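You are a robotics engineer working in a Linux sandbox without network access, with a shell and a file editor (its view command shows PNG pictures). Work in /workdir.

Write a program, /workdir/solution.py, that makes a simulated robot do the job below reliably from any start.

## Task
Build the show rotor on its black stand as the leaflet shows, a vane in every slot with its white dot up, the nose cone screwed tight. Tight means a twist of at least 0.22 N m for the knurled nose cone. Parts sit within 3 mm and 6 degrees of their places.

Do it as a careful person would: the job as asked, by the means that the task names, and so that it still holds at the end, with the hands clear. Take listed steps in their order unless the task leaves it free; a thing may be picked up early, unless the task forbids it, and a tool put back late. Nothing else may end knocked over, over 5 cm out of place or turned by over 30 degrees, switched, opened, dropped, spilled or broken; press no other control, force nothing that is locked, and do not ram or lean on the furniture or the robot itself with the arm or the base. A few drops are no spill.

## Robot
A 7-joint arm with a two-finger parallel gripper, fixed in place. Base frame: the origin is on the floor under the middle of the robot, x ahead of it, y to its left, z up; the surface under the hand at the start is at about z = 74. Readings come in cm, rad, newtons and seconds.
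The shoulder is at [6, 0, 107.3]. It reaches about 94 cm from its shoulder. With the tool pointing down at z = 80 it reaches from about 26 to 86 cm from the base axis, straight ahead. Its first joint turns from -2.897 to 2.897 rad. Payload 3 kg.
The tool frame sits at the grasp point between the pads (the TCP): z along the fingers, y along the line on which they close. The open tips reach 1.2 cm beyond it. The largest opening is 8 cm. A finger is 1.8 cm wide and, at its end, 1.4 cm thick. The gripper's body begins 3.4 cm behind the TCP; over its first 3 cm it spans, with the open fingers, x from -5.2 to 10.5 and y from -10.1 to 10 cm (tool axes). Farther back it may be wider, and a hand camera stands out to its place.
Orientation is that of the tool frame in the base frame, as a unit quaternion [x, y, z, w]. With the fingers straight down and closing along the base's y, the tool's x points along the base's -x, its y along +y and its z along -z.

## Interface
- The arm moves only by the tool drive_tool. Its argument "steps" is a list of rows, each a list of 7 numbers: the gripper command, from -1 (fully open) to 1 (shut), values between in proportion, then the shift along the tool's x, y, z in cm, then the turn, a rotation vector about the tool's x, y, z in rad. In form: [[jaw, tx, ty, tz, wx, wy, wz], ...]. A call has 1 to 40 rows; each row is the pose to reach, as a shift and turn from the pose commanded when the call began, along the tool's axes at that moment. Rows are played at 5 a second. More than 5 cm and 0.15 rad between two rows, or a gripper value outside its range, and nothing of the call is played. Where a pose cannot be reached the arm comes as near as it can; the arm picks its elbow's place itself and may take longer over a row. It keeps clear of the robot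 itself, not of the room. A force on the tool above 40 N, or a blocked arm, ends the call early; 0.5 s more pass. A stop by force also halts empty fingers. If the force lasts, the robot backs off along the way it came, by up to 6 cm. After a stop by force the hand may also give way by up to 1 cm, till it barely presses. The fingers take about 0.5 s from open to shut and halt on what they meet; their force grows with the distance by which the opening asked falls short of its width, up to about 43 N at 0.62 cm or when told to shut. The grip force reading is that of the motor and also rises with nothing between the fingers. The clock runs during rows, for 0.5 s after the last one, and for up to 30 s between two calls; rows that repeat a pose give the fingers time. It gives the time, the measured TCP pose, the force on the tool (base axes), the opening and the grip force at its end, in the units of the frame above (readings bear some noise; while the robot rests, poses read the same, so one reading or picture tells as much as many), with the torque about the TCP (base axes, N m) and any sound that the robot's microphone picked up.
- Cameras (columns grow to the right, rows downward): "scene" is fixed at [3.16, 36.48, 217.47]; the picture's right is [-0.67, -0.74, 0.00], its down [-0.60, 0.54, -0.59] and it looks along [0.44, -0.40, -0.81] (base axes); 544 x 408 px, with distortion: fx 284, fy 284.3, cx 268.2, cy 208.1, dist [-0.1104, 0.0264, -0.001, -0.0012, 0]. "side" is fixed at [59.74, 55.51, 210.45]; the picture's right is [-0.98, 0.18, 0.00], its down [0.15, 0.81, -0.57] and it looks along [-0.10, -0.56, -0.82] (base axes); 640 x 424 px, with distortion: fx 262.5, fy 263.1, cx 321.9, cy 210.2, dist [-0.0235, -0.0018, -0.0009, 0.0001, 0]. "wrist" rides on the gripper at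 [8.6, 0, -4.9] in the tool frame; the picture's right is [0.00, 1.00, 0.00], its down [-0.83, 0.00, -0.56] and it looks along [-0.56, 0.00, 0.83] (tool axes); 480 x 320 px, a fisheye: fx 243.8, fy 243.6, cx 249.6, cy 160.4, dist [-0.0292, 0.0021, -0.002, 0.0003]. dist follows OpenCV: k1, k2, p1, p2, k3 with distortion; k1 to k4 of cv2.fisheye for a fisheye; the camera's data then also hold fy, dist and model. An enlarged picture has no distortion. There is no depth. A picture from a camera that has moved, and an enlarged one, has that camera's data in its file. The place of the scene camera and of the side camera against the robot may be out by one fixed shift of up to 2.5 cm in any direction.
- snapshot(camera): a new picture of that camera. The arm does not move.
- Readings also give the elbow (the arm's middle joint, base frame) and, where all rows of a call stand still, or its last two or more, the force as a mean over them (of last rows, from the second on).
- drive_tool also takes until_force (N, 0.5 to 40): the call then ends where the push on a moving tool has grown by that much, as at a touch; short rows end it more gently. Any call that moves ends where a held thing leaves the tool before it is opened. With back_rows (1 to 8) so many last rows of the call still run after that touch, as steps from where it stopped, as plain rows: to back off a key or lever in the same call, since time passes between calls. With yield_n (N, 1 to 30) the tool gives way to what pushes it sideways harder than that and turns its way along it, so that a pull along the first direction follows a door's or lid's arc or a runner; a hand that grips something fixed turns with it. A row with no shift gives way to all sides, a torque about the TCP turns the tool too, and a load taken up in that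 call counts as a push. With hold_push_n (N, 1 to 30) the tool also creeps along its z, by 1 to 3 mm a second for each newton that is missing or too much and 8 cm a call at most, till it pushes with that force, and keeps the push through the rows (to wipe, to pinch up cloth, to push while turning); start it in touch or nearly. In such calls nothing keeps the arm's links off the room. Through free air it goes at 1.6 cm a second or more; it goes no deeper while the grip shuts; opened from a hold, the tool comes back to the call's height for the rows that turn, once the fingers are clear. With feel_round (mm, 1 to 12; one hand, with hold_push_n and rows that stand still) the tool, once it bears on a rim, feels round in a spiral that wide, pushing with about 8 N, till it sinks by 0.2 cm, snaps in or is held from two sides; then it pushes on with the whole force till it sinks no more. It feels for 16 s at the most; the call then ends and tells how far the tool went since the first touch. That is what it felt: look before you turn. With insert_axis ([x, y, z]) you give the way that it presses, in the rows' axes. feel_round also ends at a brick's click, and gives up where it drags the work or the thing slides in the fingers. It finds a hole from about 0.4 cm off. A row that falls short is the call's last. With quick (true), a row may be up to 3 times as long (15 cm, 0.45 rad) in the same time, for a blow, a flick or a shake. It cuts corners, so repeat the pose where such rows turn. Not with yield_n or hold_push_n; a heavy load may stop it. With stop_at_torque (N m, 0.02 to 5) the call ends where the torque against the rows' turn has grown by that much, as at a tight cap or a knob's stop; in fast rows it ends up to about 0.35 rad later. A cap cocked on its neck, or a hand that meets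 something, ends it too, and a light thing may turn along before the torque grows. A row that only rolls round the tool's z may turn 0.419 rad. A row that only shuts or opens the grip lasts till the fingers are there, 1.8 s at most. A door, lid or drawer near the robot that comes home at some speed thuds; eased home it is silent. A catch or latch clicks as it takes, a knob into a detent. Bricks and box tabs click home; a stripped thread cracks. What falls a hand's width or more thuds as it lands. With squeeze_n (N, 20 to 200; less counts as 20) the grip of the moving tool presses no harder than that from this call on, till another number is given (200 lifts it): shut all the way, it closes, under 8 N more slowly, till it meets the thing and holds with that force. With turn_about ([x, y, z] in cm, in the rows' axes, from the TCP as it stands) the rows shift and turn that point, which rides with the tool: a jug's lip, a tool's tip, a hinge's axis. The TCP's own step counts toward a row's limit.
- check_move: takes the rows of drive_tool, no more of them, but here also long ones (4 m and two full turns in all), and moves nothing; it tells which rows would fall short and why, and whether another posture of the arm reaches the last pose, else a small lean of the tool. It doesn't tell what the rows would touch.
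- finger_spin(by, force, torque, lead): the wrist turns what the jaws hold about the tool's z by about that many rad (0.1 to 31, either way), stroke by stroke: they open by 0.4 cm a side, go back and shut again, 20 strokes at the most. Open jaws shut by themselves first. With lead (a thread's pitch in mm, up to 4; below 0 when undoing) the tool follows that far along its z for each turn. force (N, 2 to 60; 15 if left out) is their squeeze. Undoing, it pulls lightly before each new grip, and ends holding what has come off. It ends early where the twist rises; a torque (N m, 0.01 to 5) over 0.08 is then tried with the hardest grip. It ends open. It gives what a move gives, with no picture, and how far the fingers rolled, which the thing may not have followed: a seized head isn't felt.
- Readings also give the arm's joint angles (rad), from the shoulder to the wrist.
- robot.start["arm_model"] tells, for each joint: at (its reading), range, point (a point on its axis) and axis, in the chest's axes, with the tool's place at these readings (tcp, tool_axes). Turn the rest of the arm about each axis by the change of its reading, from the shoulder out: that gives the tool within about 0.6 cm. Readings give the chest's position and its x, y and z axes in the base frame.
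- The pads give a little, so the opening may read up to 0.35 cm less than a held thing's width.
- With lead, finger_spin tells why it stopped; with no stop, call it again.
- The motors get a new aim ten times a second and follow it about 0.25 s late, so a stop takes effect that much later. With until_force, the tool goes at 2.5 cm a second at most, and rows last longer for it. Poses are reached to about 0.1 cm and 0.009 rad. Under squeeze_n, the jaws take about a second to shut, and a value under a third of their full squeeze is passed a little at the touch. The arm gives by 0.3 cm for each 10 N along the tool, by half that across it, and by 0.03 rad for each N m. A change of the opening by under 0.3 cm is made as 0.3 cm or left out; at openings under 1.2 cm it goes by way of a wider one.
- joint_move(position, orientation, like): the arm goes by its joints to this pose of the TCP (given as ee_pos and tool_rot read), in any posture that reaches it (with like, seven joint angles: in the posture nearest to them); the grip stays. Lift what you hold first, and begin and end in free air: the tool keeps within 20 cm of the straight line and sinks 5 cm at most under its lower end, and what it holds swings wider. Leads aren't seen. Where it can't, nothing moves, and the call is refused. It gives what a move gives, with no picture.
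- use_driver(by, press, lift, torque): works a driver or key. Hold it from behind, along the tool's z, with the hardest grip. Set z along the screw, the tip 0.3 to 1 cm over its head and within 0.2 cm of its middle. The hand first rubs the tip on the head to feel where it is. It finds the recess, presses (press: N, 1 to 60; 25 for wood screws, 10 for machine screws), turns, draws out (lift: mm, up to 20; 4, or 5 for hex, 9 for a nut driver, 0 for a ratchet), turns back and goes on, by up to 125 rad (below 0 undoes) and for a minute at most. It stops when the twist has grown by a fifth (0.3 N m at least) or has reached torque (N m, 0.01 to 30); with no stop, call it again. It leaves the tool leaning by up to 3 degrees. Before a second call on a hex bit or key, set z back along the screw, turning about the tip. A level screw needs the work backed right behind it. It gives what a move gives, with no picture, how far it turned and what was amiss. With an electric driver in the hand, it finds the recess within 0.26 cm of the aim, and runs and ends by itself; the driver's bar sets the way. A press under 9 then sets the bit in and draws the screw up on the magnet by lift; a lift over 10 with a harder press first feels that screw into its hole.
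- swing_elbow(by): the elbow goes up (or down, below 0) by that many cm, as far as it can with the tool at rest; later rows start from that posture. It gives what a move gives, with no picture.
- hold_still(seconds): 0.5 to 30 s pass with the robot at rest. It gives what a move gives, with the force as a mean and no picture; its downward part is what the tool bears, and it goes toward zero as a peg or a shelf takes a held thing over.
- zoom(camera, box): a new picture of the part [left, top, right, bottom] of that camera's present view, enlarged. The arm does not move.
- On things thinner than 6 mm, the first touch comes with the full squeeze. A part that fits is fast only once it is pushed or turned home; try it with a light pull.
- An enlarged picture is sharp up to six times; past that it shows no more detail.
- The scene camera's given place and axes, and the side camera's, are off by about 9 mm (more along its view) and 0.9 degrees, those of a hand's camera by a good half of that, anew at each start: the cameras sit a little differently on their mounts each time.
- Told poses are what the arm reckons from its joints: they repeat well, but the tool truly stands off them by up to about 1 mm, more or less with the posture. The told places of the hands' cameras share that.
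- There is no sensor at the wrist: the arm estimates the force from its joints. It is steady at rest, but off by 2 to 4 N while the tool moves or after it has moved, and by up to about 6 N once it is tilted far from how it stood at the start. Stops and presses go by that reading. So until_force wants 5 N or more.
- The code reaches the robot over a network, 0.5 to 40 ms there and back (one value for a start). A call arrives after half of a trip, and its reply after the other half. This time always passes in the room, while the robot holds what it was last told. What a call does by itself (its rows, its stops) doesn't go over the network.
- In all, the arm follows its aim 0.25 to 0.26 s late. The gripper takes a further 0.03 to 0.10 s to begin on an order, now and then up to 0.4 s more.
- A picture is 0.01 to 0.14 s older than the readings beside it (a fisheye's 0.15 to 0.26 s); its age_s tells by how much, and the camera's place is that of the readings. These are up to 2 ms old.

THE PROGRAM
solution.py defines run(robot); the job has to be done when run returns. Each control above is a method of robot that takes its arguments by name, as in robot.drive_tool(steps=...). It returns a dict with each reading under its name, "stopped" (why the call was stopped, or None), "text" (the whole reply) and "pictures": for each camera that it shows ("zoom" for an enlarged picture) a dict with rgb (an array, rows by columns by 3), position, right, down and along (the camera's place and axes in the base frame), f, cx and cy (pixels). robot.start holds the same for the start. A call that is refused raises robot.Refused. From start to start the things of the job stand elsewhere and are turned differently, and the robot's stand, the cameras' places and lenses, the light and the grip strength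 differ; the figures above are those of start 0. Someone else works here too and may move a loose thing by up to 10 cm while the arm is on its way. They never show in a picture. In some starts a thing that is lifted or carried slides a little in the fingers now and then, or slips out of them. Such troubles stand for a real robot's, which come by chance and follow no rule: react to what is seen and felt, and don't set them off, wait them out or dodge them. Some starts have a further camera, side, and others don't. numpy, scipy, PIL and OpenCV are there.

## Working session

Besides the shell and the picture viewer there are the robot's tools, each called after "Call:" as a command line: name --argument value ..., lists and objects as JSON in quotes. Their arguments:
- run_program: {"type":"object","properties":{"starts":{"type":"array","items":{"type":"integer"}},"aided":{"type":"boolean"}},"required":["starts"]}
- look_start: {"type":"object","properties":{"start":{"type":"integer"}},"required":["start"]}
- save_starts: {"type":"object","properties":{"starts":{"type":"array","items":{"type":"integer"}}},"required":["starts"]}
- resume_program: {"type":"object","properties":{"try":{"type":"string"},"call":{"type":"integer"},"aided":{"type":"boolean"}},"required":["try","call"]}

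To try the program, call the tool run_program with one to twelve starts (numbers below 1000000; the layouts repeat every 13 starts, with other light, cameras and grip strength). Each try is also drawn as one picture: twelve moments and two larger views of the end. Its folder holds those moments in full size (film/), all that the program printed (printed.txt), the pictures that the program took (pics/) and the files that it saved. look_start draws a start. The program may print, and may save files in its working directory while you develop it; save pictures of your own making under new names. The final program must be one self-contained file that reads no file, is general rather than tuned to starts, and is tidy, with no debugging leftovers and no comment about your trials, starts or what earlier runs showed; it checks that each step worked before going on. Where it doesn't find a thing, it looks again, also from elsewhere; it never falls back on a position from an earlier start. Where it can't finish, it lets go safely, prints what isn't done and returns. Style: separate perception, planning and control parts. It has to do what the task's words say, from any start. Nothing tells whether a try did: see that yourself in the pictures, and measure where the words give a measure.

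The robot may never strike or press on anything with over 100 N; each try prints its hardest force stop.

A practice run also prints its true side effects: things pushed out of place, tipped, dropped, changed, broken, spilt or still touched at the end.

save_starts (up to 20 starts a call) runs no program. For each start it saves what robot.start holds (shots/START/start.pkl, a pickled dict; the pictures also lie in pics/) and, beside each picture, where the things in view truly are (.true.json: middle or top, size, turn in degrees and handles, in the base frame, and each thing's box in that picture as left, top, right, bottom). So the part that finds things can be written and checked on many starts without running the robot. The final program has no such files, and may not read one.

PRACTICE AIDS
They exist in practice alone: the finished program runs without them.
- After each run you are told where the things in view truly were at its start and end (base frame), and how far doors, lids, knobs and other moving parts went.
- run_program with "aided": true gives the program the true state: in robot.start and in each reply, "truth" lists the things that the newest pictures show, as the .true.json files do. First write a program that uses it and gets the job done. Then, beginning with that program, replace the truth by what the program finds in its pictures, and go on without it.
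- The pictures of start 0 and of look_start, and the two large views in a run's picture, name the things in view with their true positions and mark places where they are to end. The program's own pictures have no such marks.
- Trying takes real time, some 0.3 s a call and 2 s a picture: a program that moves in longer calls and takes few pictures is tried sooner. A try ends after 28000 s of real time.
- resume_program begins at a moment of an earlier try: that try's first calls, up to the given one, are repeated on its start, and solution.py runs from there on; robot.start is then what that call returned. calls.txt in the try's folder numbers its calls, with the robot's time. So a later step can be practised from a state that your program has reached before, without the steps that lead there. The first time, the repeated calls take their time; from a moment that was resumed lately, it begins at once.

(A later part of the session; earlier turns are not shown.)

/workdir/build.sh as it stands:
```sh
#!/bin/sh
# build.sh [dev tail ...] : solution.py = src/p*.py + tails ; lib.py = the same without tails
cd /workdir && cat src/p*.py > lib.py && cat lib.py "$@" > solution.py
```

```bash
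cd /workdir && cat dev/t44.py; cat dev/x_stress.py dev/x_drop.py; cat dev/f.sh; ./build.sh dev/hooks.py
```

```text
"""replays the stock-taking surveys of a stress run"""
from dv import *
import re
run=sys.argv[1]; mode=sys.argv[2]; D,L=load(run); txt=open(f'runs/{run}/dev.txt').read().split('\n'); k0=None
for i,l in enumerate(txt):
    m=re.search(r'#(\d+) MOUNTED',l)
    if m: k0=int(m.group(1))
    m=re.search(r'survey #(\d+)',l)
    if not m or k0 is None or (len(sys.argv)>3 and m.group(1) not in sys.argv[3:]): continue
    n=int(m.group(1)); V=[L[k] for k in range(k0+1,n+1)]; close=[v for v in V if v.tool[2,3]<D['table']+37 and v.no<k0+7 and abs(v.tool[2,2]+np.cos(.05))>.003]; wide=[v for v in V if v not in close]
    sc=scene_at(D,min(n+1,len(L)-1)); sc.furniture=sc.furniture; wanted=ORDER[len(sc.rotor)-1:]; old=list(sc.loose); t0=time.time()
    if mode=='v':
        sc.loose=[]; sc.find_vanes(wide,close,wanted.count(VANE))
        print(n,len(close),len(sc.loose),wanted.count(VANE),' '.join('(%.0f,%.0f%s)'%(*t.middle[:2],',z%.1f*'%t.middle[2] if t.measured else '') for t in sc.loose),'%.0fs'%(time.time()-t0))
    else:
        for sh in (CONE,PLATE):
            if sh in wanted:
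                sc.loose=[t for t in old if t.shape is not sh]; t0=time.time(); t,s=sc.find_at_rotor(sh,close); print(n,NAMES[sh],'%.2f'%s,t and (t.middle-sc.on_table(sc.stand.middle)).round(1),t and np.degrees(lean_of(t.pose)).round(),'%.0fs'%(time.time()-t0),flush=True)

DROPS={VANE:[.35,4],DISC:[.6,1],PLATE:[.7,1],CONE:[.8,1]}
def truths(job):
    r=job.arm.robot.snapshot(camera='scene'); return [t for t in r.get('truth',[]) if any(k in t['name'] for k in ('vane','disc','plate','cone')) and 'holder' not in t['name'] and 'tray' not in t['name']]
_pk=Job.pick
def pick(self,thing,seats=None):
    if RNG[0] is None: RNG[0]=np.random.default_rng(int(self.lens.focal*1000)+SEED)
    _pk(self,thing,seats); rng=RNG[0]; d=DROPS[thing.shape]; st=self.scene.stand.middle
    if d[1] and rng.random()<d[0]*(len(self.scene.rotor)/7 if thing.shape is VANE else 1):
        r=rng.uniform(0,13) if rng.random()<.65 else rng.uniform(0,1)*self.scene.from_stand(thing)
        target=st+r*level(heading(thing.middle-st)+rng.normal()*.5)
        if fling(self,target-2*unit((target-thing.middle)*(1,1,0)),rng.uniform(13,16)):
            d[1]-=1; self.held=thing; self.arm.robot.hold_still(seconds=1); raise Setback('flung')
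Job.pick=pick
_sv=Job.survey
def survey(self,*a,**k):
    _sv(self,*a,**k); T=truths(self); st=self.scene.stand.middle; things=self.scene.loose+self.scene.rotor[1:]
    for t in T:
        c=np.array(t['centre']); m=[x for x in things if SHORT[x.shape] in t['name']]; e=min([np.linalg.norm(x.middle-c) for x in m]+[99]); r=np.linalg.norm((c-st)[:2])
        if e>1.5 or t['tilt']>12 or (r<14 and c[2]<79): say(f'  truth {t["name"]} {c} tilt {t["tilt"]} r {r:.1f} err {e:.1f}')
Job.survey=survey
SEED=0

import os
RNG=[None]
def truth_of(r,name): return [t for t in r.get('truth',[]) if name in t['name']]
def fling(job,target,height):
    """drops the held part near the target while moving"""
    arm=job.arm; rng=RNG[0]; d=unit((target-job.held.middle)*(1,1,0))
    for turn in (0,.7,-.7,1.5,-1.5,2.3,-2.3):
        goal=spin(Z,turn)@pose(arm.aim[:3,:3]); part=point_of(goal@job.grip,job.held.shape.middle)
        goal=shift(job.scene.on_table(target)+height*Z-9*d-part)@goal
        try: job.travel(goal); break
        except Setback as e:
            if 'left the tool' in str(e): raise
    else: return False
    v=arm.aim[:3,:3].T@d*rng.uniform(3,4.9); j=1-2*min(8,arm.width+1.5)/8
    arm._read(arm.robot.drive_tool(steps=[[1 if k<2 else j,*(v*min(k,3)),0,0,0] for k in range(1,6)])); arm.aim=arm.tool; arm.jaw=j; job.held=None
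    say(f'FLUNG at {target[:2].round(1)} r {np.linalg.norm((target-job.scene.stand.middle)[:2]):.1f} h {height:.1f}'); return True
#!/bin/sh
# f.sh RUN : the unusual lines of a dev log
grep -vE ' grip |lined up|MOUNTED [0-9]+ |screw|viewpoint is out|inspect .* True .* sup [0-9.]*$|set down|grasp cost|line stopped .* off \[ *-?0\.[01]?[0-9]? +-?0\.[01]?[0-9]? +-?0\.[01]?[0-9]? ' /workdir/runs/$1/dev.txt | awk '/truth/{e=$NF+0; k=$2$3$4$5$6$7; if(seen[k]++ && e<1.5) next; if($1==t0 && e<1.5) next} /cal /{t0=$1} {print}' | sed 's/the commanded pose.*//; s/(the readings.*//; s/  */ /g; s/ l([0-9].*//; s/stopped in row//; s/the force on the tool//; s/ T \[.*//; s/truth rotor/T/' | cut -c1-130
```

```bash
cd /workdir && cat dev/fake.py; cat dev/dv.py
```

```text
"""fake.py DROP_P SEED layouts... : the job's planning on a kinematic stand-in"""
from dv import *
import collections
P=float(sys.argv[1]); seed=int(sys.argv[2])
class FArm(Arm):
    def __init__(s,job,start):
        s.job=job; s.jaw=-1; s.width=8; s.joints=np.array(start['joint angles']); s.tool=s.aim=job.kinematics.forward(s.joints[None])[0][0]; s.reply={'stopped':None}
        s.robot=type('R',(),{'Refused':KeyError})
    def line(s,*goals,**k):
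        ok=True
        for g in goals:
            K=s.job.kinematics; q,r=K.solve(g[None],s.joints); ok=bool(r[0]) and K.leeway(q)[0]>0
            if not ok: N['short']+=1
            s.joints=np.clip(q[0],K.low,K.high); s.tool=s.aim=g if ok else K.forward(s.joints[None])[0][0]
        return ok
    def swing(s,g,j):
        K=s.job.kinematics; T=K.forward(np.linspace(s.joints,j,20))[0][:,:3,3]
        if T[:,2].min()<min(T[0,2],T[-1,2])-4 or np.linalg.norm(np.cross(T-T[0],unit(T[-1]-T[0])),axis=1).max()>18: N['refused']+=1; raise KeyError('far')
        N['swing']+=1; s.joints=j; s.tool=s.aim=g; return True
    def jaws(s,w): s.jaw=1 if w==0 else 0; s.width=w if w else s.span
    def screw(s,*a): s.jaw=0; return 16,False
class F(Job):
    def __init__(s,D,n):
        s.kinematics=kin(D); s.arm=FArm(s,D['start']); s.lens=D['lens']; s.scene=scene_at(D,n); s.held=s.grip=None; s.tried_grasps=[]; s.tight=False
        s.scene.find_parts([load_[i] for i in range(2,6)],ORDER); s.arm.span=1
    def get_bearings(s): pass
    def inspect(s,t): N['inspect']+=1
    def approach(s,t,seats):
        p=Job.approach(s,t,seats); s.arm.span=pinch(p.tool,t,False)[1]; N['pick']+=1; return p
    def check_grip(s,guesses=None,radius=None):
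        t=s.held; t.pose=s.arm.tool@s.grip
        if guesses and t.shape is VANE and rng.random()<P:
            for _ in range(200):
                T=resting(VANE,upright(t.middle+np.r_[rng.normal(size=2)*5,0],rng.uniform(0,7))@spin(X,np.radians(rng.choice([0,90,-90,90,-90,180])))@shift(-VANE.middle),s.scene.table)
                if cKDTree(np.vstack([o.cloud for o in s.scene.besides(t)])).query(moved(T,VANE.cloud))[0].min()>0.15: t.pose=T; break
            t.measured=True; t.set_aside=False; s.scene.loose[s.scene.loose.index(t)]=Thing(t.shape,t.pose,True); s.held=None; s.arm.width=0; N['drop']+=1; raise Setback('drop')
    def let_go(s):
        t=s.held; Job.let_go(s)
        if t.pose[2,3]<s.scene.table+4 and t.shape is VANE:
            c=[resting(VANE,upright(t.middle,heading(t.pose[:3,0]))@spin(X,r)@shift(-VANE.middle),s.scene.table) for r in np.radians([0,90,-90,180])]
            t.pose=min(c,key=lambda T:apart(T,t.pose)[1])
    def line_up(s,seat): g=shift(CLEAR[s.held.shape]*Z)@seat@inverse(s.grip); s.arm.reach(g); return g,seat
    def seated(s,shape,seats,others): return Thing(shape,seats[0]) if not s.stock else None
    stock=False
    def take_stock(s,a): s.stock=True; Job.take_stock(s,a); s.stock=False
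    def twist_home(s): return True
    def look(s,*a): return 0
    def survey(s,views=(),close_views=(),first=0): s.picture=lambda b:b; s.look_round(*SURVEYS[first%3])
import io,contextlib
for L_ in map(int,sys.argv[3:]):
    run=f'014_start{L_}' if L_ else '011'; D,load_=load(run); n=int(open(f'/workdir/runs/{run}{"" if L_ else "_start0"}/dev.txt').read().split('survey #')[1].split()[0])+1 if L_ else 12
    N=collections.Counter(); rng=np.random.default_rng(seed*100+L_); job=F(D,n); t0=time.time(); o=io.StringIO()
    try:
        with contextlib.redirect_stdout(o): job.build()
        res='ok'
    except Setback as e: res=f'FAILED {len(job.missing)}'; pickle.dump([(NAMES[t.shape],t.pose,t in job.scene.rotor) for t in job.scene.things],open(f'/tmp/fake{seed}_{L_}.pkl','wb'))
    print(L_,res,dict(N),dict(collections.Counter(l[9:50] for l in o.getvalue().split('\n') if l and 'drop' not in l)),'%.0fs'%(time.time()-t0),flush=True)
import sys,os,time,pickle; os.environ['OMP_NUM_THREADS']='1'; os.environ['OPENBLAS_NUM_THREADS']='1'
sys.path.insert(0,'/workdir')
from lib import *
import lib
np.set_printoptions(precision=3,suppress=True,linewidth=170)
def overlay(view,items,size=640,slack=0.02,others=()):
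    o=cv2.resize(view.rgb[...,::-1],None,fx=2,fy=2,interpolation=cv2.INTER_CUBIC)
    for shape,T in items:
        s=Sighting(shape,T,view,slack,others)
        for (u,v),w in zip(s.pixels,s.weights): cv2.circle(o,(int((u*2+.5)*8),int((v*2+.5)*8)),9,(0,255,0) if w>0.5 else (0,0,255),-1,cv2.LINE_AA,3)
    return cv2.resize(o,(size,size),interpolation=cv2.INTER_AREA)
def sheet(ims,cols=3,name='/workdir/v.png'):
    ims=list(ims); ims+=[np.zeros_like(ims[0])]*(-len(ims)%cols)
    cv2.imwrite(name,np.vstack([np.hstack(ims[i:i+cols]) for i in range(0,len(ims),cols)]))
def show(T): return np.r_[T[:3,3],np.degrees(Rotation.from_matrix(T[:3,:3]).as_euler('xyz'))]
def wrist(): return pickle.load(open('/workdir/shots/0/start.pkl','rb'))['pictures']['wrist']
SH=dict(stand=STAND,disc=DISC,vane=VANE,plate=PLATE,cone=CONE,holder=HOLDER,leaflet=LEAFLET); NAMES={v:k for k,v in SH.items()}
def load(run):
    import glob
    D=pickle.load(open(sorted(glob.glob(f'/workdir/runs/{run}*/log.pkl'),key=len)[0],'rb')); lens=Lens(wrist()); lens.mount=D['mount']; lens.cast=D['cast']
    D['lens']=lens
    class L:
        def __getitem__(s,i):
            l=D['log'][i]; pic=dict(l['pic']); pic['rgb']=pic['rgb'] if pic['rgb'].ndim==3 else cv2.imdecode(pic['rgb'],1); v=View(pic,lens,l['place'],l['width']); v.tag=l['tag']; v.no=i; return v
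        def tagged(s,*t): return [s[i] for i,l in enumerate(D['log']) if l['tag'] in t]
        def __len__(s): return len(D['log'])
    return D,L()
def scene_at(D,n):
    sc=Scene(); sc.table=D['table']; sc.held=None
    for nm,T,k in D['scenes'][n]:
        t=Thing(SH[nm],T); (sc.rotor if k=='r' else sc.furniture if nm in('holder','leaflet') else sc.loose).append(t)
        if k=='h': sc.held=t
    return sc
def kin(D): return Kinematics(D['start'])
```

```bash
cd /workdir && (for r in 020_start4 020_start2 020_start6; do echo == $r; timeout 1500 python3 dev/t44.py $r r; done > /tmp/t44r.txt 2>&1 &) ; sleep 1; echo started
```

```text
started
```

Call:
run_program --starts '[26,27,28,29,30,31]'

```text
start 26: the program ran to its end; ended at 662 s after 409 calls; force stops 1, the hardest at 40 N; side effects: none; picture: runs/021_start26/film.png
truly, at the start (base frame, cm): slotted rotor disc middle [52.8, 42.8, 76.1], turned 79.0 degrees; locking plate middle [46.1, 1.4, 75.0], turned 176.0 degrees; rotor vane middle [55.4, 51.0, 75.2], turned -1.0 degrees; rotor vane middle [76.4, 50.8, 75.2], turned -6.0 degrees; rotor vane middle [62.2, 22.0, 75.2], turned 161.0 degrees; rotor vane middle [59.0, 31.3, 75.2], turned -36.0 degrees; rotor vane middle [34.6, 23.0, 75.2], turned 130.0 degrees; rotor vane middle [54.0, 24.2, 75.2], turned -154.0 degrees; rotor vane middle [64.8, 10.5, 75.2], turned -146.0 degrees; rotor vane middle [58.3, -12.2, 75.2], turned -147.0 degrees; rotor vane middle [56.4, -4.0, 75.2], turned -26.0 degrees; rotor vane middle [45.0, 12.2, 75.2], turned 133.0 degrees; knurled nose cone middle [87.6, -8.5, 76.1], turned 45.0 degrees; vane holder middle [67.4, -4.0, 74.7], turned -90.0 degrees
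truly, at the end (base frame, cm): slotted rotor disc middle [57.5, 16.0, 81.1], turned 90.0 degrees; locking plate middle [57.5, 16.0, 82.8], turned 97.0 degrees; rotor vane middle [63.7, 18.1, 80.5], turned 18.0 degrees; rotor vane middle [61.3, 21.3, 80.5], turned 54.0 degrees; rotor vane middle [53.6, 10.8, 80.5], turned -126.0 degrees; rotor vane middle [53.7, 21.4, 80.5], turned 126.0 degrees; rotor vane middle [57.5, 9.5, 80.5], turned -90.0 degrees; rotor vane middle [51.3, 18.1, 80.5], turned 161.0 degrees; rotor vane middle [61.4, 10.7, 80.5], turned -54.0 degrees; rotor vane middle [63.8, 14.0, 80.5], turned -18.0 degrees; rotor vane middle [51.3, 14.0, 80.5], turned -162.0 degrees; rotor vane middle [57.5, 22.6, 80.5], turned 90.0 degrees; knurled nose cone middle [57.5, 16.0, 85.9], turned -31.0 degrees; show rotor leaflet middle [85.5, 20.5, 87.3], turned -91.0 degrees; vane holder middle [67.4, -4.0, 74.7], turned -90.0 degrees; vane holder middle [67.4, 36.0, 74.7], turned -90.0 degrees
The rotor is built and its nose cone is tight.

start 27: the program ran to its end; ended at 750 s after 416 calls; force stops 0; side effects: none; picture: runs/021_start27/film.png
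truly, at the start (base frame, cm): slotted rotor disc middle [24.7, 50.1, 76.1], turned -26.0 degrees; locking plate middle [45.9, 32.2, 75.0], turned -12.0 degrees; rotor vane middle [39.2, 55.2, 75.2], turned 27.0 degrees; rotor vane middle [38.9, 41.5, 75.2], turned 67.0 degrees; rotor vane middle [56.7, 62.1, 75.2], turned 50.0 degrees; rotor vane middle [27.4, 62.9, 75.2], turned -124.0 degrees; rotor vane middle [31.0, 79.1, 75.2], turned -60.0 degrees; rotor vane middle [66.3, 43.9, 75.4], turned -47.0 degrees; rotor vane middle [63.3, 15.1, 75.2], turned 166.0 degrees; rotor vane middle [84.0, 21.8, 75.2], turned -105.0 degrees; rotor vane middle [53.1, 54.7, 75.2], turned 99.0 degrees; rotor vane middle [56.9, 26.5, 75.2], turned 48.0 degrees; knurled nose cone middle [52.1, 19.5, 76.1], turned -31.0 degrees
truly, at the end (base frame, cm): slotted rotor disc middle [50.5, 44.9, 81.1], turned -45.0 degrees; locking plate middle [50.5, 44.9, 82.8], turned -41.0 degrees; rotor vane middle [45.8, 49.5, 80.5], turned 135.0 degrees; rotor vane middle [51.6, 38.4, 80.5], turned -81.0 degrees; rotor vane middle [44.7, 41.9, 80.5], turned -153.0 degrees; rotor vane middle [57.0, 43.9, 80.5], turned -9.0 degrees; rotor vane middle [53.5, 50.8, 80.5], turned 63.0 degrees; rotor vane middle [44.0, 45.9, 80.5], turned 171.0 degrees; rotor vane middle [56.4, 47.9, 80.5], turned 27.0 degrees; rotor vane middle [49.5, 51.4, 80.5], turned 99.0 degrees; rotor vane middle [55.2, 40.3, 80.5], turned -45.0 degrees; rotor vane middle [47.6, 39.0, 80.5], turned -117.0 degrees; knurled nose cone middle [50.5, 44.9, 85.9], turned -178.0 degrees; vane holder middle [69.3, 33.9, 74.7], turned -76.0 degrees; vane holder middle [43.4, 66.1, 74.7], turned -45.0 degrees; show rotor leaflet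 middle [77.9, 64.9, 87.3], turned -45.0 degrees
Setback: the arm did not arrive (the held thing left the tool).
The rotor is built and its nose cone is tight.

start 28: the program ran to its end; ended at 677 s after 415 calls; force stops 0; side effects: none; picture: runs/021_start28/film.png
truly, at the start (base frame, cm): slotted rotor disc middle [49.9, 44.5, 76.1], turned 106.0 degrees; locking plate middle [43.3, 10.9, 75.0], turned -177.0 degrees; rotor vane middle [54.4, 6.7, 75.2], turned -33.0 degrees; rotor vane middle [75.3, 47.5, 75.2], turned -109.0 degrees; rotor vane middle [67.0, 18.6, 75.2], turned 147.0 degrees; rotor vane middle [64.8, 51.4, 74.9], turned 143.0 degrees; rotor vane middle [56.6, 26.2, 75.2], turned -5.0 degrees; rotor vane middle [71.0, 10.0, 75.2], turned -90.0 degrees; rotor vane middle [54.3, -3.7, 75.2], turned 94.0 degrees; rotor vane middle [63.6, -23.9, 75.2], turned 83.0 degrees; rotor vane middle [63.3, -3.6, 75.5], turned 135.0 degrees; rotor vane middle [67.7, -12.5, 75.5], turned 64.0 degrees; knurled nose cone middle [46.7, -14.8, 76.1], turned -124.0 degrees; vane holder middle [64.5, 39.0, 74.7], turned -112.0 degrees
truly, at the end (base frame, cm): slotted rotor disc middle [57.5, 16.0, 81.1], turned 92.0 degrees; locking plate middle [57.5, 16.0, 82.8], turned 22.0 degrees; rotor vane middle [57.7, 9.5, 80.5], turned -88.0 degrees; rotor vane middle [63.8, 14.2, 80.5], turned -16.0 degrees; rotor vane middle [57.3, 22.6, 80.5], turned 92.0 degrees; rotor vane middle [63.6, 18.3, 80.5], turned 20.0 degrees; rotor vane middle [53.8, 10.6, 80.5], turned -124.0 degrees; rotor vane middle [51.3, 13.8, 80.5], turned -160.0 degrees; rotor vane middle [53.4, 21.2, 80.5], turned 128.0 degrees; rotor vane middle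 [61.1, 21.5, 80.5], turned 56.0 degrees; rotor vane middle [51.2, 17.8, 80.5], turned 164.0 degrees; rotor vane middle [61.6, 10.8, 80.5], turned -52.0 degrees; knurled nose cone middle [57.5, 16.0, 85.9], turned 132.0 degrees; vane holder middle [68.5, -2.9, 74.7], turned -91.0 degrees; show rotor leaflet middle [87.5, 15.4, 87.3], turned -94.0 degrees; vane holder middle [64.5, 39.0, 74.7], turned -112.0 degrees
The rotor is built and its nose cone is tight.

start 29: the program ran to its end; ended at 650 s after 381 calls; force stops 0; side effects: none; picture: runs/021_start29/film.png
truly, at the start (base frame, cm): slotted rotor disc middle [41.6, 30.1, 76.1], turned 66.0 degrees; locking plate middle [48.0, -3.4, 75.0], turned 35.0 degrees; rotor vane middle [78.4, 49.5, 75.2], turned -74.0 degrees; rotor vane middle [66.5, 30.6, 75.6], turned 132.0 degrees; rotor vane middle [66.9, 36.0, 75.6], turned 180.0 degrees; rotor vane middle [57.6, 27.4, 75.2], turned 155.0 degrees; rotor vane middle [57.9, 44.5, 75.2], turned -52.0 degrees; rotor vane middle [67.7, 5.1, 75.2], turned 157.0 degrees; rotor vane middle [58.1, -10.8, 75.2], turned 87.0 degrees; rotor vane middle [68.1, 16.9, 75.2], turned -55.0 degrees; rotor vane middle [81.0, -10.3, 75.2], turned -9.0 degrees; rotor vane middle [49.2, -15.1, 75.2], turned -1.0 degrees; knurled nose cone middle [69.5, -22.5, 76.1], turned 17.0 degrees
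truly, at the end (base frame, cm): slotted rotor disc middle [57.5, 16.0, 81.1], turned 89.0 degrees; locking plate middle [57.5, 16.0, 82.8], turned 101.0 degrees; rotor vane middle [61.4, 21.3, 80.5], turned 53.0 degrees; rotor vane middle [51.3, 18.1, 80.5], turned 161.0 degrees; rotor vane middle [53.6, 10.7, 80.5], turned -127.0 degrees; rotor vane middle [57.6, 22.6, 80.5], turned 89.0 degrees; rotor vane middle [61.3, 10.7, 80.5], turned -55.0 degrees; rotor vane middle [53.7, 21.4, 80.5], turned 125.0 degrees; rotor vane middle [57.4, 9.4, 80.5], turned -91.0 degrees; rotor vane middle [51.2, 14.1, 80.5], turned -163.0 degrees; rotor vane middle [63.7, 18.0, 80.5], turned 17.0 degrees; rotor vane middle [63.7, 13.9, 80.5], turned -19.0 degrees; knurled nose cone middle [57.5, 16.0, 85.9], turned -90.0 degrees; show rotor leaflet middle [85.7, 15.6, 87.3], turned -96.0 degrees; vane holder middle [67.5, -5.9, 74.7], turned -90.0 degrees; vane holder middle [67.6, 38.2, 74.7], turned -85.0 degrees
Setback: the arm did not arrive (stopped in row 4: the held thing left the tool).
The rotor is built and its nose cone is tight.

start 30: the program ran to its end; ended at 645 s after 386 calls; force stops 0; side effects: none; picture: runs/021_start30/film.png
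truly, at the start (base frame, cm): slotted rotor disc middle [49.8, 55.3, 76.1], turned 172.0 degrees; locking plate middle [55.8, 35.1, 75.0], turned -88.0 degrees; rotor vane middle [74.4, 39.2, 75.2], turned 80.0 degrees; rotor vane middle [74.7, 25.6, 75.2], turned -112.0 degrees; rotor vane middle [75.5, 55.9, 75.2], turned 66.0 degrees; rotor vane middle [65.2, 36.8, 75.6], turned -52.0 degrees; rotor vane middle [63.4, 24.6, 75.2], turned 129.0 degrees; rotor vane middle [73.6, 1.4, 75.2], turned -137.0 degrees; rotor vane middle [66.5, -15.4, 75.2], turned -101.0 degrees; rotor vane middle [55.2, 0.7, 75.2], turned -57.0 degrees; rotor vane middle [60.9, -4.9, 75.4], turned 100.0 degrees; rotor vane middle [75.1, 10.9, 75.2], turned -87.0 degrees; knurled nose cone middle [47.5, 22.1, 76.1], turned -129.0 degrees
truly, at the end (base frame, cm): slotted rotor disc middle [57.5, 21.0, 81.1], turned 91.0 degrees; locking plate middle [57.5, 21.0, 82.8], turned -159.0 degrees; rotor vane middle [57.4, 27.6, 80.5], turned 91.0 degrees; rotor vane middle [61.5, 15.8, 80.5], turned -53.0 degrees; rotor vane middle [53.7, 15.6, 80.5], turned -125.0 degrees; rotor vane middle [57.6, 14.4, 80.5], turned -89.0 degrees; rotor vane middle [61.2, 26.4, 80.5], turned 55.0 degrees; rotor vane middle [53.5, 26.2, 80.5], turned 127.0 degrees; rotor vane middle [51.3, 18.8, 80.5], turned -161.0 degrees; rotor vane middle [63.7, 23.1, 80.5], turned 19.0 degrees; rotor vane middle [51.2, 22.9, 80.5], turned 163.0 degrees; rotor vane middle [63.8, 19.1, 80.5], turned -17.0 degrees; knurled nose cone middle [57.5, 21.0, 85.9], turned -59.0 degrees; vane holder middle [65.9, 2.4, 74.7], turned -92.0 degrees; vane holder middle [66.1, 41.4, 74.7], turned -90.0 degrees; show rotor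 leaflet middle [88.5, 22.3, 87.3], turned -91.0 degrees
The rotor is built and its nose cone is tight.

start 31: the program ran to its end; ended at 1019 s after 579 calls; force stops 0; side effects: none; picture: runs/021_start31/film.png
truly, at the start (base frame, cm): slotted rotor disc middle [35.7, 22.9, 76.1], turned -97.0 degrees; locking plate middle [48.1, -1.0, 75.0], turned 118.0 degrees; rotor vane middle [72.1, 24.9, 75.2], turned 12.0 degrees; rotor vane middle [58.1, 50.4, 75.2], turned 0.0 degrees; rotor vane middle [73.8, 10.7, 75.2], turned 99.0 degrees; rotor vane middle [44.9, 11.4, 75.2], turned -180.0 degrees; rotor vane middle [59.1, 60.8, 75.2], turned 35.0 degrees; rotor vane middle [63.3, -20.8, 75.2], turned -166.0 degrees; rotor vane middle [57.6, -12.4, 75.2], turned 0.0 degrees; rotor vane middle [74.7, -2.6, 75.2], turned -100.0 degrees; rotor vane middle [66.2, 13.7, 75.2], turned -124.0 degrees; rotor vane middle [72.0, -19.6, 75.2], turned -34.0 degrees; knurled nose cone middle [46.1, -11.6, 76.1], turned -172.0 degrees; vane holder middle [67.4, 36.0, 74.7], turned -90.0 degrees
truly, at the end (base frame, cm): slotted rotor disc middle [57.5, 16.0, 81.1], turned -89.0 degrees; locking plate middle [57.6, 16.0, 82.8], turned 133.0 degrees; rotor vane middle [53.6, 21.3, 80.5], turned 127.0 degrees; rotor vane middle [61.4, 10.7, 80.5], turned -53.0 degrees; rotor vane middle [51.2, 18.0, 80.5], turned 163.0 degrees; rotor vane middle [57.5, 22.6, 80.5], turned 91.0 degrees; rotor vane middle [61.3, 21.3, 80.5], turned 54.0 degrees; rotor vane middle [63.8, 14.0, 80.5], turned -17.0 degrees; rotor vane middle [57.6, 9.4, 80.5], turned -89.0 degrees; rotor vane middle [53.7, 10.7, 80.5], turned -125.0 degrees; rotor vane middle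 [51.3, 13.9, 80.5], turned -161.0 degrees; rotor vane middle [63.7, 18.1, 80.5], turned 19.0 degrees; knurled nose cone middle [57.5, 16.0, 85.9], turned 70.0 degrees; vane holder middle [67.4, -4.0, 74.7], turned -90.0 degrees; vane holder middle [67.4, 36.0, 74.7], turned -90.0 degrees; show rotor leaflet middle [90.0, 13.9, 87.3], turned -86.0 degrees
Setback: the arm did not arrive (stopped in row 5: the held thing left the tool).
Setback: the arm did not arrive (the held thing left the tool).
Setback: the arm did not arrive (the held thing left the tool).
Setback: the fingers hold no vane.
Setback: the arm did not arrive (the held thing left the tool).
Setback: the arm did not arrive (the held thing left the tool).
The rotor is built and its nose cone is tight.
```

```bash
cd /workdir; cat /tmp/t44r.txt; for s in 26 27 28 29 30 31; do echo == $s; dev/f.sh 021_start$s; done
```

```text
== 020_start4
23 cone 0.49 [-10.    1.4   2.3] 6.0 54s
23 plate 0.38 [-1.8 13.9  0.6] 12.0 13s
52 cone 0.42 [ 11.6 -12.7   2. ] 106.0 45s
52 plate 0.82 [-1.8 13.9  1.1] 0.0 12s
84 cone 0.42 [ 11.2 -13.1   2. ] 105.0 77s
84 plate 0.56 [-2.  13.8  0.9] 1.0 15s
96 cone 0.49 [-0.  -0.1 10.2] 5.0 55s
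96 plate 0.82 [-1.8 13.8  1.1] 1.0 19s
110 cone 0.38 [-0.2 -0.1  9.9] 11.0 53s
110 plate 0.80 [-1.7 14.   1.2] 1.0 16s
127 cone 0.39 [ 11.9 -11.5   1.9] 101.0 42s
127 plate 0.82 [-1.8 13.8  1.3] 0.0 13s
142 cone 0.37 [-2.1  3.8  2.2] 9.0 47s
142 plate 0.82 [-1.8 13.8  1.2] 1.0 16s
167 cone 0.40 [11.8 11.1  2.3] 103.0 46s
167 plate 0.81 [-1.6 13.8  1.2] 2.0 12s
189 cone 0.39 [-0.4 -0.3  9.7] 12.0 46s
189 plate 0.68 [-2.  13.7  1.3] 1.0 18s
201 cone 0.43 [12.5 13.3  2.4] 9.0 56s
201 plate 0.82 [-1.7 13.9  1. ] 1.0 16s
215 cone 0.40 [11.7 11.7  2.3] 103.0 61s
215 plate 0.77 [-1.6 13.9  1.2] 0.0 13s
233 cone 0.38 [ 11.6 -10.9   2.4] 97.0 52s
233 plate 0.82 [-1.7 13.9  1. ] 1.0 22s
291 cone 0.43 [-0.2 -0.1 10. ] 8.0 57s
291 plate 0.79 [ 0.3 13.   1.1] 1.0 15s
== 020_start2
23 cone 0.39 [ 13.  -12.5   2.1] 105.0 52s
23 plate 0.76 [-14.4  -5.2   0.7] 1.0 20s
53 cone 0.44 [ 12.7 -11.9   2. ] 101.0 77s
53 plate 0.76 [-14.3  -5.1   0.7] 1.0 24s
95 cone 0.38 [-0.3 -0.   9.8] 11.0 73s
95 plate 0.68 [-14.2  -4.9   0.8] 1.0 23s
115 cone 0.44 [-0.1 -0.  10.1] 4.0 79s
115 plate 0.38 [-0.9 -0.3  9.9] 22.0 25s
128 cone 0.36 [ 11.8 -12.7   2.2] 104.0 88s
128 plate 0.31 [-1.9 -0.2 10. ] 21.0 25s
146 cone 0.43 [ 0.1  0.  10.5] 3.0 71s
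146 plate 0.25 [-3.9 -5.1  9.8] 20.0 25s
163 cone 0.41 [ 12.9 -12.1   2.1] 100.0 78s
163 plate 0.27 [-5.1  1.7 10. ] 18.0 22s
== 26
[24] cal 57.55 15.86 73.77 -0.0 0.4 90.1
[24] survey #11 v(55,51) v(54,24) v(45,12) v(65,10) v(58,-12) v(56,-4) v(76,50) v(59,31) v(62,22) v(35,23) p(46,1) d(53,43) c(87,-
[111] #22 inspect disc True 53.02 42.89 73.89 -0.2 -0.1 79.7 sup 0.79>0.82(6)
[231] line  5:  changed by off [-0.01 0.02 1.69 0.01 -0. -0. ] F [-1.5 0.3 0.4]
[296] line  4:  changed by off [ 0.02 -0. 1.74 0. 0. -0. ] F [-0.6 0.4 -1.2]
[452] #115 inspect cone True 87.48 -8.77 73.84 0.0 0.0 -1.1 sup 0.38>0.77(5)
[488] line  6:  changed by off [-0.03 -0.05 0.73 0. -0. -0. ] F [-0.8 1.5 0.6]
== 27
[28] cal 50.59 44.99 74.05 -0.1 0.1 135.3
[28] survey #11 v(53,55) v(57,27) v(31,79) v(27,63) v(57,62) v(39,41) v(39,55) v(66,44) v(63,15) v(84,21) p(46,32) d(25,50) c(51,2
[88] #18 inspect disc True 24.71 50.23 74.06 0.1 0.1 154.3 sup 0.72>0.75(6)
[107] line  9:  changed by off [0.06 0.04 3.98 0. 0. 0. ] F [-0.9 -0.1 -0.7]
[124] #30 inspect vane True 36.30 53.91 74.02 0.8 1.3 27.0 sup 0.67>0.68(32)
[245] line  5:  changed by off [ 0.05 -0.02 1.75 -0. 0. 0. ] F [ 0.2 0.6 -0.6]
[264] #63 inspect vane True 29.43 33.33 74.07 0.5 1.4 59.5 sup 0.68>0.68(2)
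[273] swing the held thing left the tool; 
[273] !! #64 the arm did not arrive (the held thing left the tool) <carry travel swing expect> 0.66
[301] survey #74 v(42,41) v(84,22) v(63,15) v(31,79) v(27,63) v(34,24) p(46,32) c(52,19)
[333] #75 inspect vane True 42.23 43.84 74.05 -0.2 2.1 -102.3 sup 0.53>0.69(16)
[471] #102 inspect vane True 29.53 81.81 73.96 1.5 -2.8 -59.4 sup 0.67>0.69(13)
[498] #108 inspect vane True 84.88 24.78 74.03 -0.3 1.6 -104.5 sup 0.59>0.70(3)
== 28
[23] cal 57.53 16.03 74.01 0.1 -0.2 89.6
[23] survey #11 v(65,52) v(67,19) v(54,-3) v(75,48) v(68,-12) v(63,-24) v(54,7) v(57,26) v(71,10) v(63,-3) p(43,11) d(50,45) c(47,
[128] #24 inspect disc True 49.92 44.58 74.04 -0.0 -0.4 105.7 sup 0.74>0.76(6)
[213] line  4:  changed by off [-0. 0.04 1.75 -0. 0. 0. ] F [-2.5 0.5 5. ]
[247] line  5:  changed by off [ 0.04 -0.06 1.86 0. -0. 0. ] F [ 0.1 -0.6 0. ]
[337] #83 inspect vane True 76.19 50.39 73.93 1.6 -3.5 -108.5 sup 0.67>0.72(2)
[383] #92 inspect vane True 41.03 33.89 75.17 90.9 2.7 -40.3 sup 0.66>0.72(25)
[396] REFUSED it found no way there; nothing moved from [ 0.41 0.21 0.08 2.62 -0.97 -0.16 0.61] to [ 0.99 0.33 0. 2.28 -1.01 1.14 
[489] #114 inspect cone True 46.77 -14.96 74.14 -0.1 -1.3 -1.9 sup 0.18>0.66(57)
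[503] line  4:  changed by off [-0.03 0.02 0.76 0. 0. 0. ] F [0.5 0.5 1.8]
== 29
[26] cal 57.39 15.86 73.97 0.1 0.2 89.8
[26] survey #11 v(58,27) v(78,49) v(81,-11) v(58,-11) v(49,-15) v(68,17) v(67,31) v(58,44) v(68,5) v(67,36) p(48,-4) d(42,30) c(69
[67] #15 inspect disc True 41.50 29.94 74.04 0.0 -0.2 65.8 sup 0.75>0.78(6)
[74] line  4: the held thing left the tool; th off [-0.01 -0.01 -0.64 -0. -0. 0. ] F [-0.9 -0.6 -1. ]
[74] !! #15 the arm did not arrive ( 4: the held thing left the tool) <pick withdraw expect> 0.75>0.78(6)
[104] survey #25 v(58,27) v(78,49) v(58,-11) v(67,31) v(81,-11) v(49,-15) v(58,44) v(37,16) v(68,5) v(67,36) p(48,-4) d(41,30) c(6
[116] #26 inspect disc True 41.48 29.81 73.95 -0.1 0.2 64.7 sup 0.74>0.76(6)
[210] #51 inspect vane True 33.92 13.90 74.17 0.9 1.4 38.8 sup 0.66>0.66(31)
[237] #57 inspect vane True 70.31 38.03 74.41 0.4 1.2 179.3 sup 0.21>0.77(2)
[401] REFUSED it found no way there; nothing moved from [ 0.57 1.15 0.07 0.97 -0.54 0.47 -2.44] to [0.55 0.23 0. 2.37 0.88 0.85 0.
[475] line  6:  changed by off [-0.02 -0. 0.81 0. 0. -0. ] F [-1.5 -0.3 1.1]
== 30
[26] cal 57.50 21.01 73.83 -0.0 0.2 90.2
[26] survey #11 v(74,39) v(63,24) v(75,56) v(75,11) v(75,25) v(73,1) v(55,0) v(66,-16) v(61,-5) v(65,37) p(56,35) d(50,55) c(47,22
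[92] #18 inspect disc True 49.89 55.38 73.85 -0.0 -0.1 -8.0 sup 0.82>0.82(6)
[333] line  4:  changed by off [ 0.04 0.04 1.75 -0. 0. 0. ] F [-0.9 -0.7 1.6]
[383] #94 inspect vane True 74.08 53.09 73.48 0.6 -1.4 66.2 sup 0.76>0.76(3)
[479] line  4:  changed by off [ 0.07 0.08 0.83 -0. -0. -0. ] F [ 0.6 -0.2 1.2]
== 31
[24] cal 57.53 15.99 74.14 -0.0 0.1 90.1
[24] survey #11 v(74,10) v(72,25) v(45,12) v(58,-12) v(58,50) v(59,61) v(63,-21) v(74,-3) v(72,-20) v(66,14) p(48,-1) d(36,23) c(4
[80] #17 inspect disc True 35.68 22.99 74.26 -0.1 0.1 82.9 sup 0.76>0.78(6)
[87] !! #17 the arm did not arrive ( 5: the held thing left the tool) <pick withdraw expect> 0.76>0.78(6)
[118] survey #27 v(74,10) v(72,25) v(45,12) v(58,50) v(58,-12) v(59,61) v(49,36) v(72,-20) v(74,-3) v(63,-21) p(48,-1) d(35,23) c(
[130] #28 inspect disc True 35.49 23.28 74.24 -0.2 0.1 80.2 sup 0.75>0.77(6)
[203] #46 inspect vane True 74.23 7.56 74.23 1.3 0.9 98.8 sup 0.61>0.69(40)
[258] #58 inspect vane True 75.30 0.38 73.98 0.9 -2.1 -100.4 sup 0.72>0.72(2)
[356] swing the held thing left the tool; 
[356] !! #83 the arm did not arrive (the held thing left the tool) <carry travel swing expect> 0.73
[385] survey #93 v(59,61) v(69,-22) p(48,-1) c(46,-12)
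[397] #94 inspect vane True 70.17 -18.07 76.69 -179.7 1.6 -110.5 sup 0.42>0.76(3)
[431] #98 inspect vane True 46.22 30.66 75.37 -90.4 4.8 145.7 sup 0.43>0.73(4)
[442] swing the held thing left the tool; 
[442] !! #99 the arm did not arrive (the held thing left the tool) <set_down travel swing expect> 0.74
[480] survey #110 v(36,34) v(59,61) p(48,-1) c(46,-12)
[489] #111 inspect vane True 38.41 30.30 75.21 -85.9 3.1 99.7 sup 0.53>0.70(4)
[497] !! #111 the fingers hold no vane <pick check_grip> 0.53>0.70(4)
[532] survey #124 v(42,30) v(59,61) p(48,-1) c(46,-12)
[566] #129 inspect vane True 41.03 28.04 75.14 -88.6 2.6 43.0 sup 0.56>0.69(4)
[624] swing the held thing left the tool; 
[624] !! #139 the arm did not arrive (the held thing left the tool) <carry travel swing expect> 0.75
[654] survey #149 v(67,47) p(48,-1) c(46,-12)
[678] swing the held thing left the tool; 
[678] !! #151 the arm did not arrive (the held thing left the tool) <set_down travel swing expect> 0.75
[716] survey #162 v(59,48) p(48,-1) c(46,-12)
[728] #163 inspect vane True 62.14 46.84 75.33 90.3 2.7 -175.5 sup 0.52>0.79(2)
[776] #169 inspect vane True 40.05 29.24 74.29 0.2 0.9 39.3 sup 0.50>0.73(2)
[840] line  5:  changed by off [-0.08 0.03 0.77 -0. -0. 0. ] F [-1.8 0.1 2.7]
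```

```bash
cd /workdir && grep -n "line " runs/021_start26/dev.txt | cut -c1-220; grep -n -i "force\|stop" runs/021_start26/calls.txt | grep -v until_force | head -10; head -5 runs/021_start26/calls.txt | cut -c1-200; tail -45 runs/021_start26/dev.txt | cut -c1-170
```

```text
25:[128]   line stopped in row 18: the force on the tool changed b off [ 0.05  0.09  0.12  0.    0.   -0.  ] F [ 0.6 -0.1 -1.5] T [0.05, 0.01, 0.09] q [ 0.28  0.4   0.02  2.25 -0.02  0.49 -0.65]
59:[231]   line stopped in row 5: the force on the tool changed by off [-0.01  0.02  1.69  0.01 -0.   -0.  ] F [-1.5  0.3  0.4] T [-0.06, -0.12, 0.09] q [ 0.3   0.27 -0.06  2.57 -0.52  0.12 -2.69]
74:[269]   line stopped in row 8: the force on the tool changed by off [ 0.   -0.    0.13 -0.    0.   -0.  ] F [-0.5  0.5 -0.4] T [-0.13, -0.2, 0.12] q [ 0.98  0.45 -0.61  2.43  1.13  0.29  1.56]
83:[296]   line stopped in row 4: the force on the tool changed by off [ 0.02 -0.    1.74  0.    0.   -0.  ] F [-0.6  0.4 -1.2] T [0.07, -0.18, 0.07] q [0.16 0.36 0.03 2.36 0.4  0.33 1.39]
90:[307]   line stopped in row 8: the force on the tool changed by off [-0.    0.04  0.07  0.   -0.    0.  ] F [0.2 0.6 0.7] T [0.04, 0.04, 0.09] q [0.15 0.4  0.05 2.36 0.41 0.28 1.36]
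99:[330]   line stopped in row 8: the force on the tool changed by off [ 0.03  0.02  0.1  -0.    0.    0.  ] F [0.1 0.6 1. ] T [0.04, 0.12, 0.12] q [0.13 0.5  0.04 2.14 0.34 0.54 0.82]
145:[488]   line stopped in row 6: the force on the tool changed by off [-0.03 -0.05  0.73  0.   -0.   -0.  ] F [-0.8  1.5  0.6] T [-0.15, -0.06, 0.17] q [ 0.3   0.32  0.    2.26  0.01  0.55 -0.53]
1 1.1 s joint_move
2 1.1 s zoom
3 1.2 s zoom
4 3.6 s joint_move
5 3.6 s zoom
[350]   lined up: base 0.83 corr [-0.01 -0.03 -0.43  0.01  0.    0.02] q [0.2 0.5 0.  2.  0.2 0.8 0.4]
[352]  #92 grip 3.00 0.01 1.53 -4.8 -9.5 179.6 w 0.43 sup 0.71 z 5.42
[355]  #93 MOUNTED 9 yes sup 0.79
[358]  #94 inspect vane True 52.34 50.98 73.83 0.9 1.6 -0.6 sup 0.76
[365]  #95 grip 2.93 0.00 1.59 -4.5 -10.5 179.4 w 0.43 sup 0.73 z 7.16
[369]  #96 grip 2.94 0.00 1.58 -4.8 -10.2 179.5 w 0.43 sup 0.78 z 10.11
[370]  #97 grip 2.94 0.00 1.58 -4.9 -10.3 179.5 w 0.43 sup 0.77 z 7.93
[370]   lined up: base 0.82 corr [-0.05  0.06 -0.39  0.01  0.    0.02] q [ 0.3  0.6  0.   1.9  0.1  0.9 -0.1]
[373]  #98 grip 2.97 -0.01 1.57 -4.8 -9.7 179.3 w 0.43 sup 0.73 z 5.45
[376]  #99 MOUNTED 10 yes sup 0.75
[382]  #100 inspect vane True 73.36 51.25 73.72 2.0 0.0 -6.0 sup 0.76
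[382]   grasp cost 4.6
[388]  #101 grip 1.44 -0.01 1.70 -1.2 -36.7 0.2 w 1.95 sup 0.78 z 7.04
[388]  set down
[392]  #102 grip 1.44 -0.01 1.70 -1.0 -36.9 -0.0 w 1.95 sup 0.80 z 4.01
[402]  #103 inspect vane True 39.66 31.81 73.87 0.7 1.3 -19.6 sup 0.76
[408]  #104 grip 2.92 -0.00 1.60 -4.6 -10.0 179.4 w 0.43 sup 0.77 z 7.17
[412]  #105 grip 2.93 -0.00 1.60 -4.6 -10.0 179.4 w 0.43 sup 0.80 z 10.07
[414]  #106 grip 2.91 -0.01 1.61 -4.7 -10.0 179.4 w 0.43 sup 0.81 z 7.87
[414]   lined up: base 0.80 corr [-0.12  0.06 -0.33  0.01  0.01  0.02] q [ 0.4  0.6  0.   1.9 -0.1  0.9 -0.5]
[417]  #107 grip 2.93 0.00 1.60 -4.7 -9.8 179.4 w 0.43 sup 0.74 z 5.42
[420]  #108 MOUNTED 11 yes sup 0.73
[425]  #109 inspect plate True 46.22 1.37 73.91 -0.1 0.2 7.5 sup 0.83
[431]  #110 grip -0.03 0.03 1.82 0.2 0.3 172.6 w 4.69 sup 0.87 z 7.12
[434]  #111 grip -0.03 0.03 1.82 0.1 0.4 172.7 w 4.69 sup 0.86 z 13.47
[436]  #112 grip -0.03 0.03 1.82 0.1 0.4 172.6 w 4.69 sup 0.85 z 11.43
[436]   lined up: base 0.33 corr [-0.09 -0.07 -0.43  0.   -0.    0.01] q [ 0.3  0.3  0.   2.3 -0.   0.6  0.4]
[441]  #113 grip -0.03 0.03 1.82 0.2 0.5 172.5 w 4.69 sup 0.87 z 7.90
[445]  #114 MOUNTED 12 yes sup 0.82
[452]  #115 inspect cone True 87.48 -8.77 73.84 0.0 0.0 -1.1 sup 0.38>0.77(5)
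[452]   grasp cost 6.6
[459]  #116 grip -0.05 -0.12 1.71 0.3 -35.5 60.0 w 3.96 sup 0.82 z 7.08
[459]  set down
[465]  #117 grip -0.04 -0.13 1.70 0.2 -35.6 59.6 w 3.96 sup 0.83 z 4.03
[476]  #118 inspect cone True 42.65 31.04 73.98 -0.3 -0.4 72.5 sup 0.84
[482]  #119 grip 0.00 0.02 1.48 -0.2 0.4 151.6 w 3.93 sup 0.77 z 7.17
[484]  #120 grip 0.01 0.03 1.48 -0.8 0.6 151.8 w 3.93 sup 0.75 z 13.50
[486]  #121 grip -0.00 0.02 1.48 -0.2 0.5 152.6 w 3.93 sup 0.79 z 11.33
[486]   lined up: base 0.82 corr [ 0.    0.07 -0.22 -0.   -0.01  0.01] q [ 0.3  0.3 -0.   2.3  0.   0.6 -0.5]
[488]   line stopped in row 6: the force on the tool changed by off [-0.03 -0.05  0.73  0.   -0.   -0.  ] F [-0.8  1.5  0.6] T [-0.15, -0.06, 0.17] q [ 0.3   0.32  0.    
[488]  #122 grip 0.01 0.02 1.49 -0.4 1.0 152.5 w 3.93 sup 0.80 z 10.64
[552]   screw None rolled 16.005 z 85.62 []
[619]   screw None rolled 16.005 z 85.09 []
[635]   screw the twist at the wrist rose to the torque asked for rolled 1.396 z 85.03 []
[659]  #123 MOUNTED 13 yes sup 0.57>0.82(2)
```

```bash
cd /workdir && ls dev runs | tr '\n' ' '; for f in dev/x_*.py; do echo; echo "#### $f"; wc -l $f; done; cat /tmp/t44r.txt | tail -32
```

```text
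dev: base.py cal0.npy dv.py ed.py f.sh fake.py geo.py hooks.py kin.py lg.sh meas.py mont.py pv.py sol_011.py t1.py t10.py t11.py t12.py t13.py t14.py t15.py t16.py t17.py t18.py t19.py t2.py t20.py t21.py t22.py t23.py t24.py t25.py t26.py t27.py t28.py t3.py t30.py t31.py t32.py t33.py t34.py t35.py t36.py t37.py t38.py t39.py t4.py t40.py t41.py t42.py t43.py t44.py t5.py t6.py t7.py t8.py t9.py tail_collect.py tail_e1.py tail_e2.py tail_survey.py vanepar.pkl x_drop.py x_round.py x_stress.py x_tight.py  runs: 002_start0 003_start0 004_start0 005_start0 006_start13 007_start1 007_start10 007_start11 007_start12 007_start2 007_start3 007_start4 007_start5 007_start6 007_start7 007_start8 007_start9 008_start5 009_start5 010_start0 011_start0 012_start0 013_start0 014_start1 014_start10 014_start11 014_start12 014_start2 014_start3 014_start4 014_start5 014_start6 014_start7 014_start8 014_start9 015_start14 015_start15 015_start16 015_start17 015_start18 015_start19 015_start20 015_start21 015_start22 015_start23 015_start24 015_start25 016_start22 017_start22 018_start22 019_start1 019_start11 019_start3 019_start5 019_start7 019_start9 020_start2 020_start4 020_start6 021_start26 021_start27 021_start28 021_start29 021_start30 021_start31 
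#### dev/x_drop.py
17 dev/x_drop.py

#### dev/x_round.py
27 dev/x_round.py

#### dev/x_stress.py
22 dev/x_stress.py

#### dev/x_tight.py
18 dev/x_tight.py
110 plate 0.80 [-1.7 14.   1.2] 1.0 16s
127 cone 0.39 [ 11.9 -11.5   1.9] 101.0 42s
127 plate 0.82 [-1.8 13.8  1.3] 0.0 13s
142 cone 0.37 [-2.1  3.8  2.2] 9.0 47s
142 plate 0.82 [-1.8 13.8  1.2] 1.0 16s
167 cone 0.40 [11.8 11.1  2.3] 103.0 46s
167 plate 0.81 [-1.6 13.8  1.2] 2.0 12s
189 cone 0.39 [-0.4 -0.3  9.7] 12.0 46s
189 plate 0.68 [-2.  13.7  1.3] 1.0 18s
201 cone 0.43 [12.5 13.3  2.4] 9.0 56s
201 plate 0.82 [-1.7 13.9  1. ] 1.0 16s
215 cone 0.40 [11.7 11.7  2.3] 103.0 61s
215 plate 0.77 [-1.6 13.9  1.2] 0.0 13s
233 cone 0.38 [ 11.6 -10.9   2.4] 97.0 52s
233 plate 0.82 [-1.7 13.9  1. ] 1.0 22s
291 cone 0.43 [-0.2 -0.1 10. ] 8.0 57s
291 plate 0.79 [ 0.3 13.   1.1] 1.0 15s
== 020_start2
23 cone 0.39 [ 13.  -12.5   2.1] 105.0 52s
23 plate 0.76 [-14.4  -5.2   0.7] 1.0 20s
53 cone 0.44 [ 12.7 -11.9   2. ] 101.0 77s
53 plate 0.76 [-14.3  -5.1   0.7] 1.0 24s
95 cone 0.38 [-0.3 -0.   9.8] 11.0 73s
95 plate 0.68 [-14.2  -4.9   0.8] 1.0 23s
115 cone 0.44 [-0.1 -0.  10.1] 4.0 79s
115 plate 0.38 [-0.9 -0.3  9.9] 22.0 25s
128 cone 0.36 [ 11.8 -12.7   2.2] 104.0 88s
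128 plate 0.31 [-1.9 -0.2 10. ] 21.0 25s
146 cone 0.43 [ 0.1  0.  10.5] 3.0 71s
146 plate 0.25 [-3.9 -5.1  9.8] 20.0 25s
163 cone 0.41 [ 12.9 -12.1   2.1] 100.0 78s
163 plate 0.27 [-5.1  1.7 10. ] 18.0 22s
```

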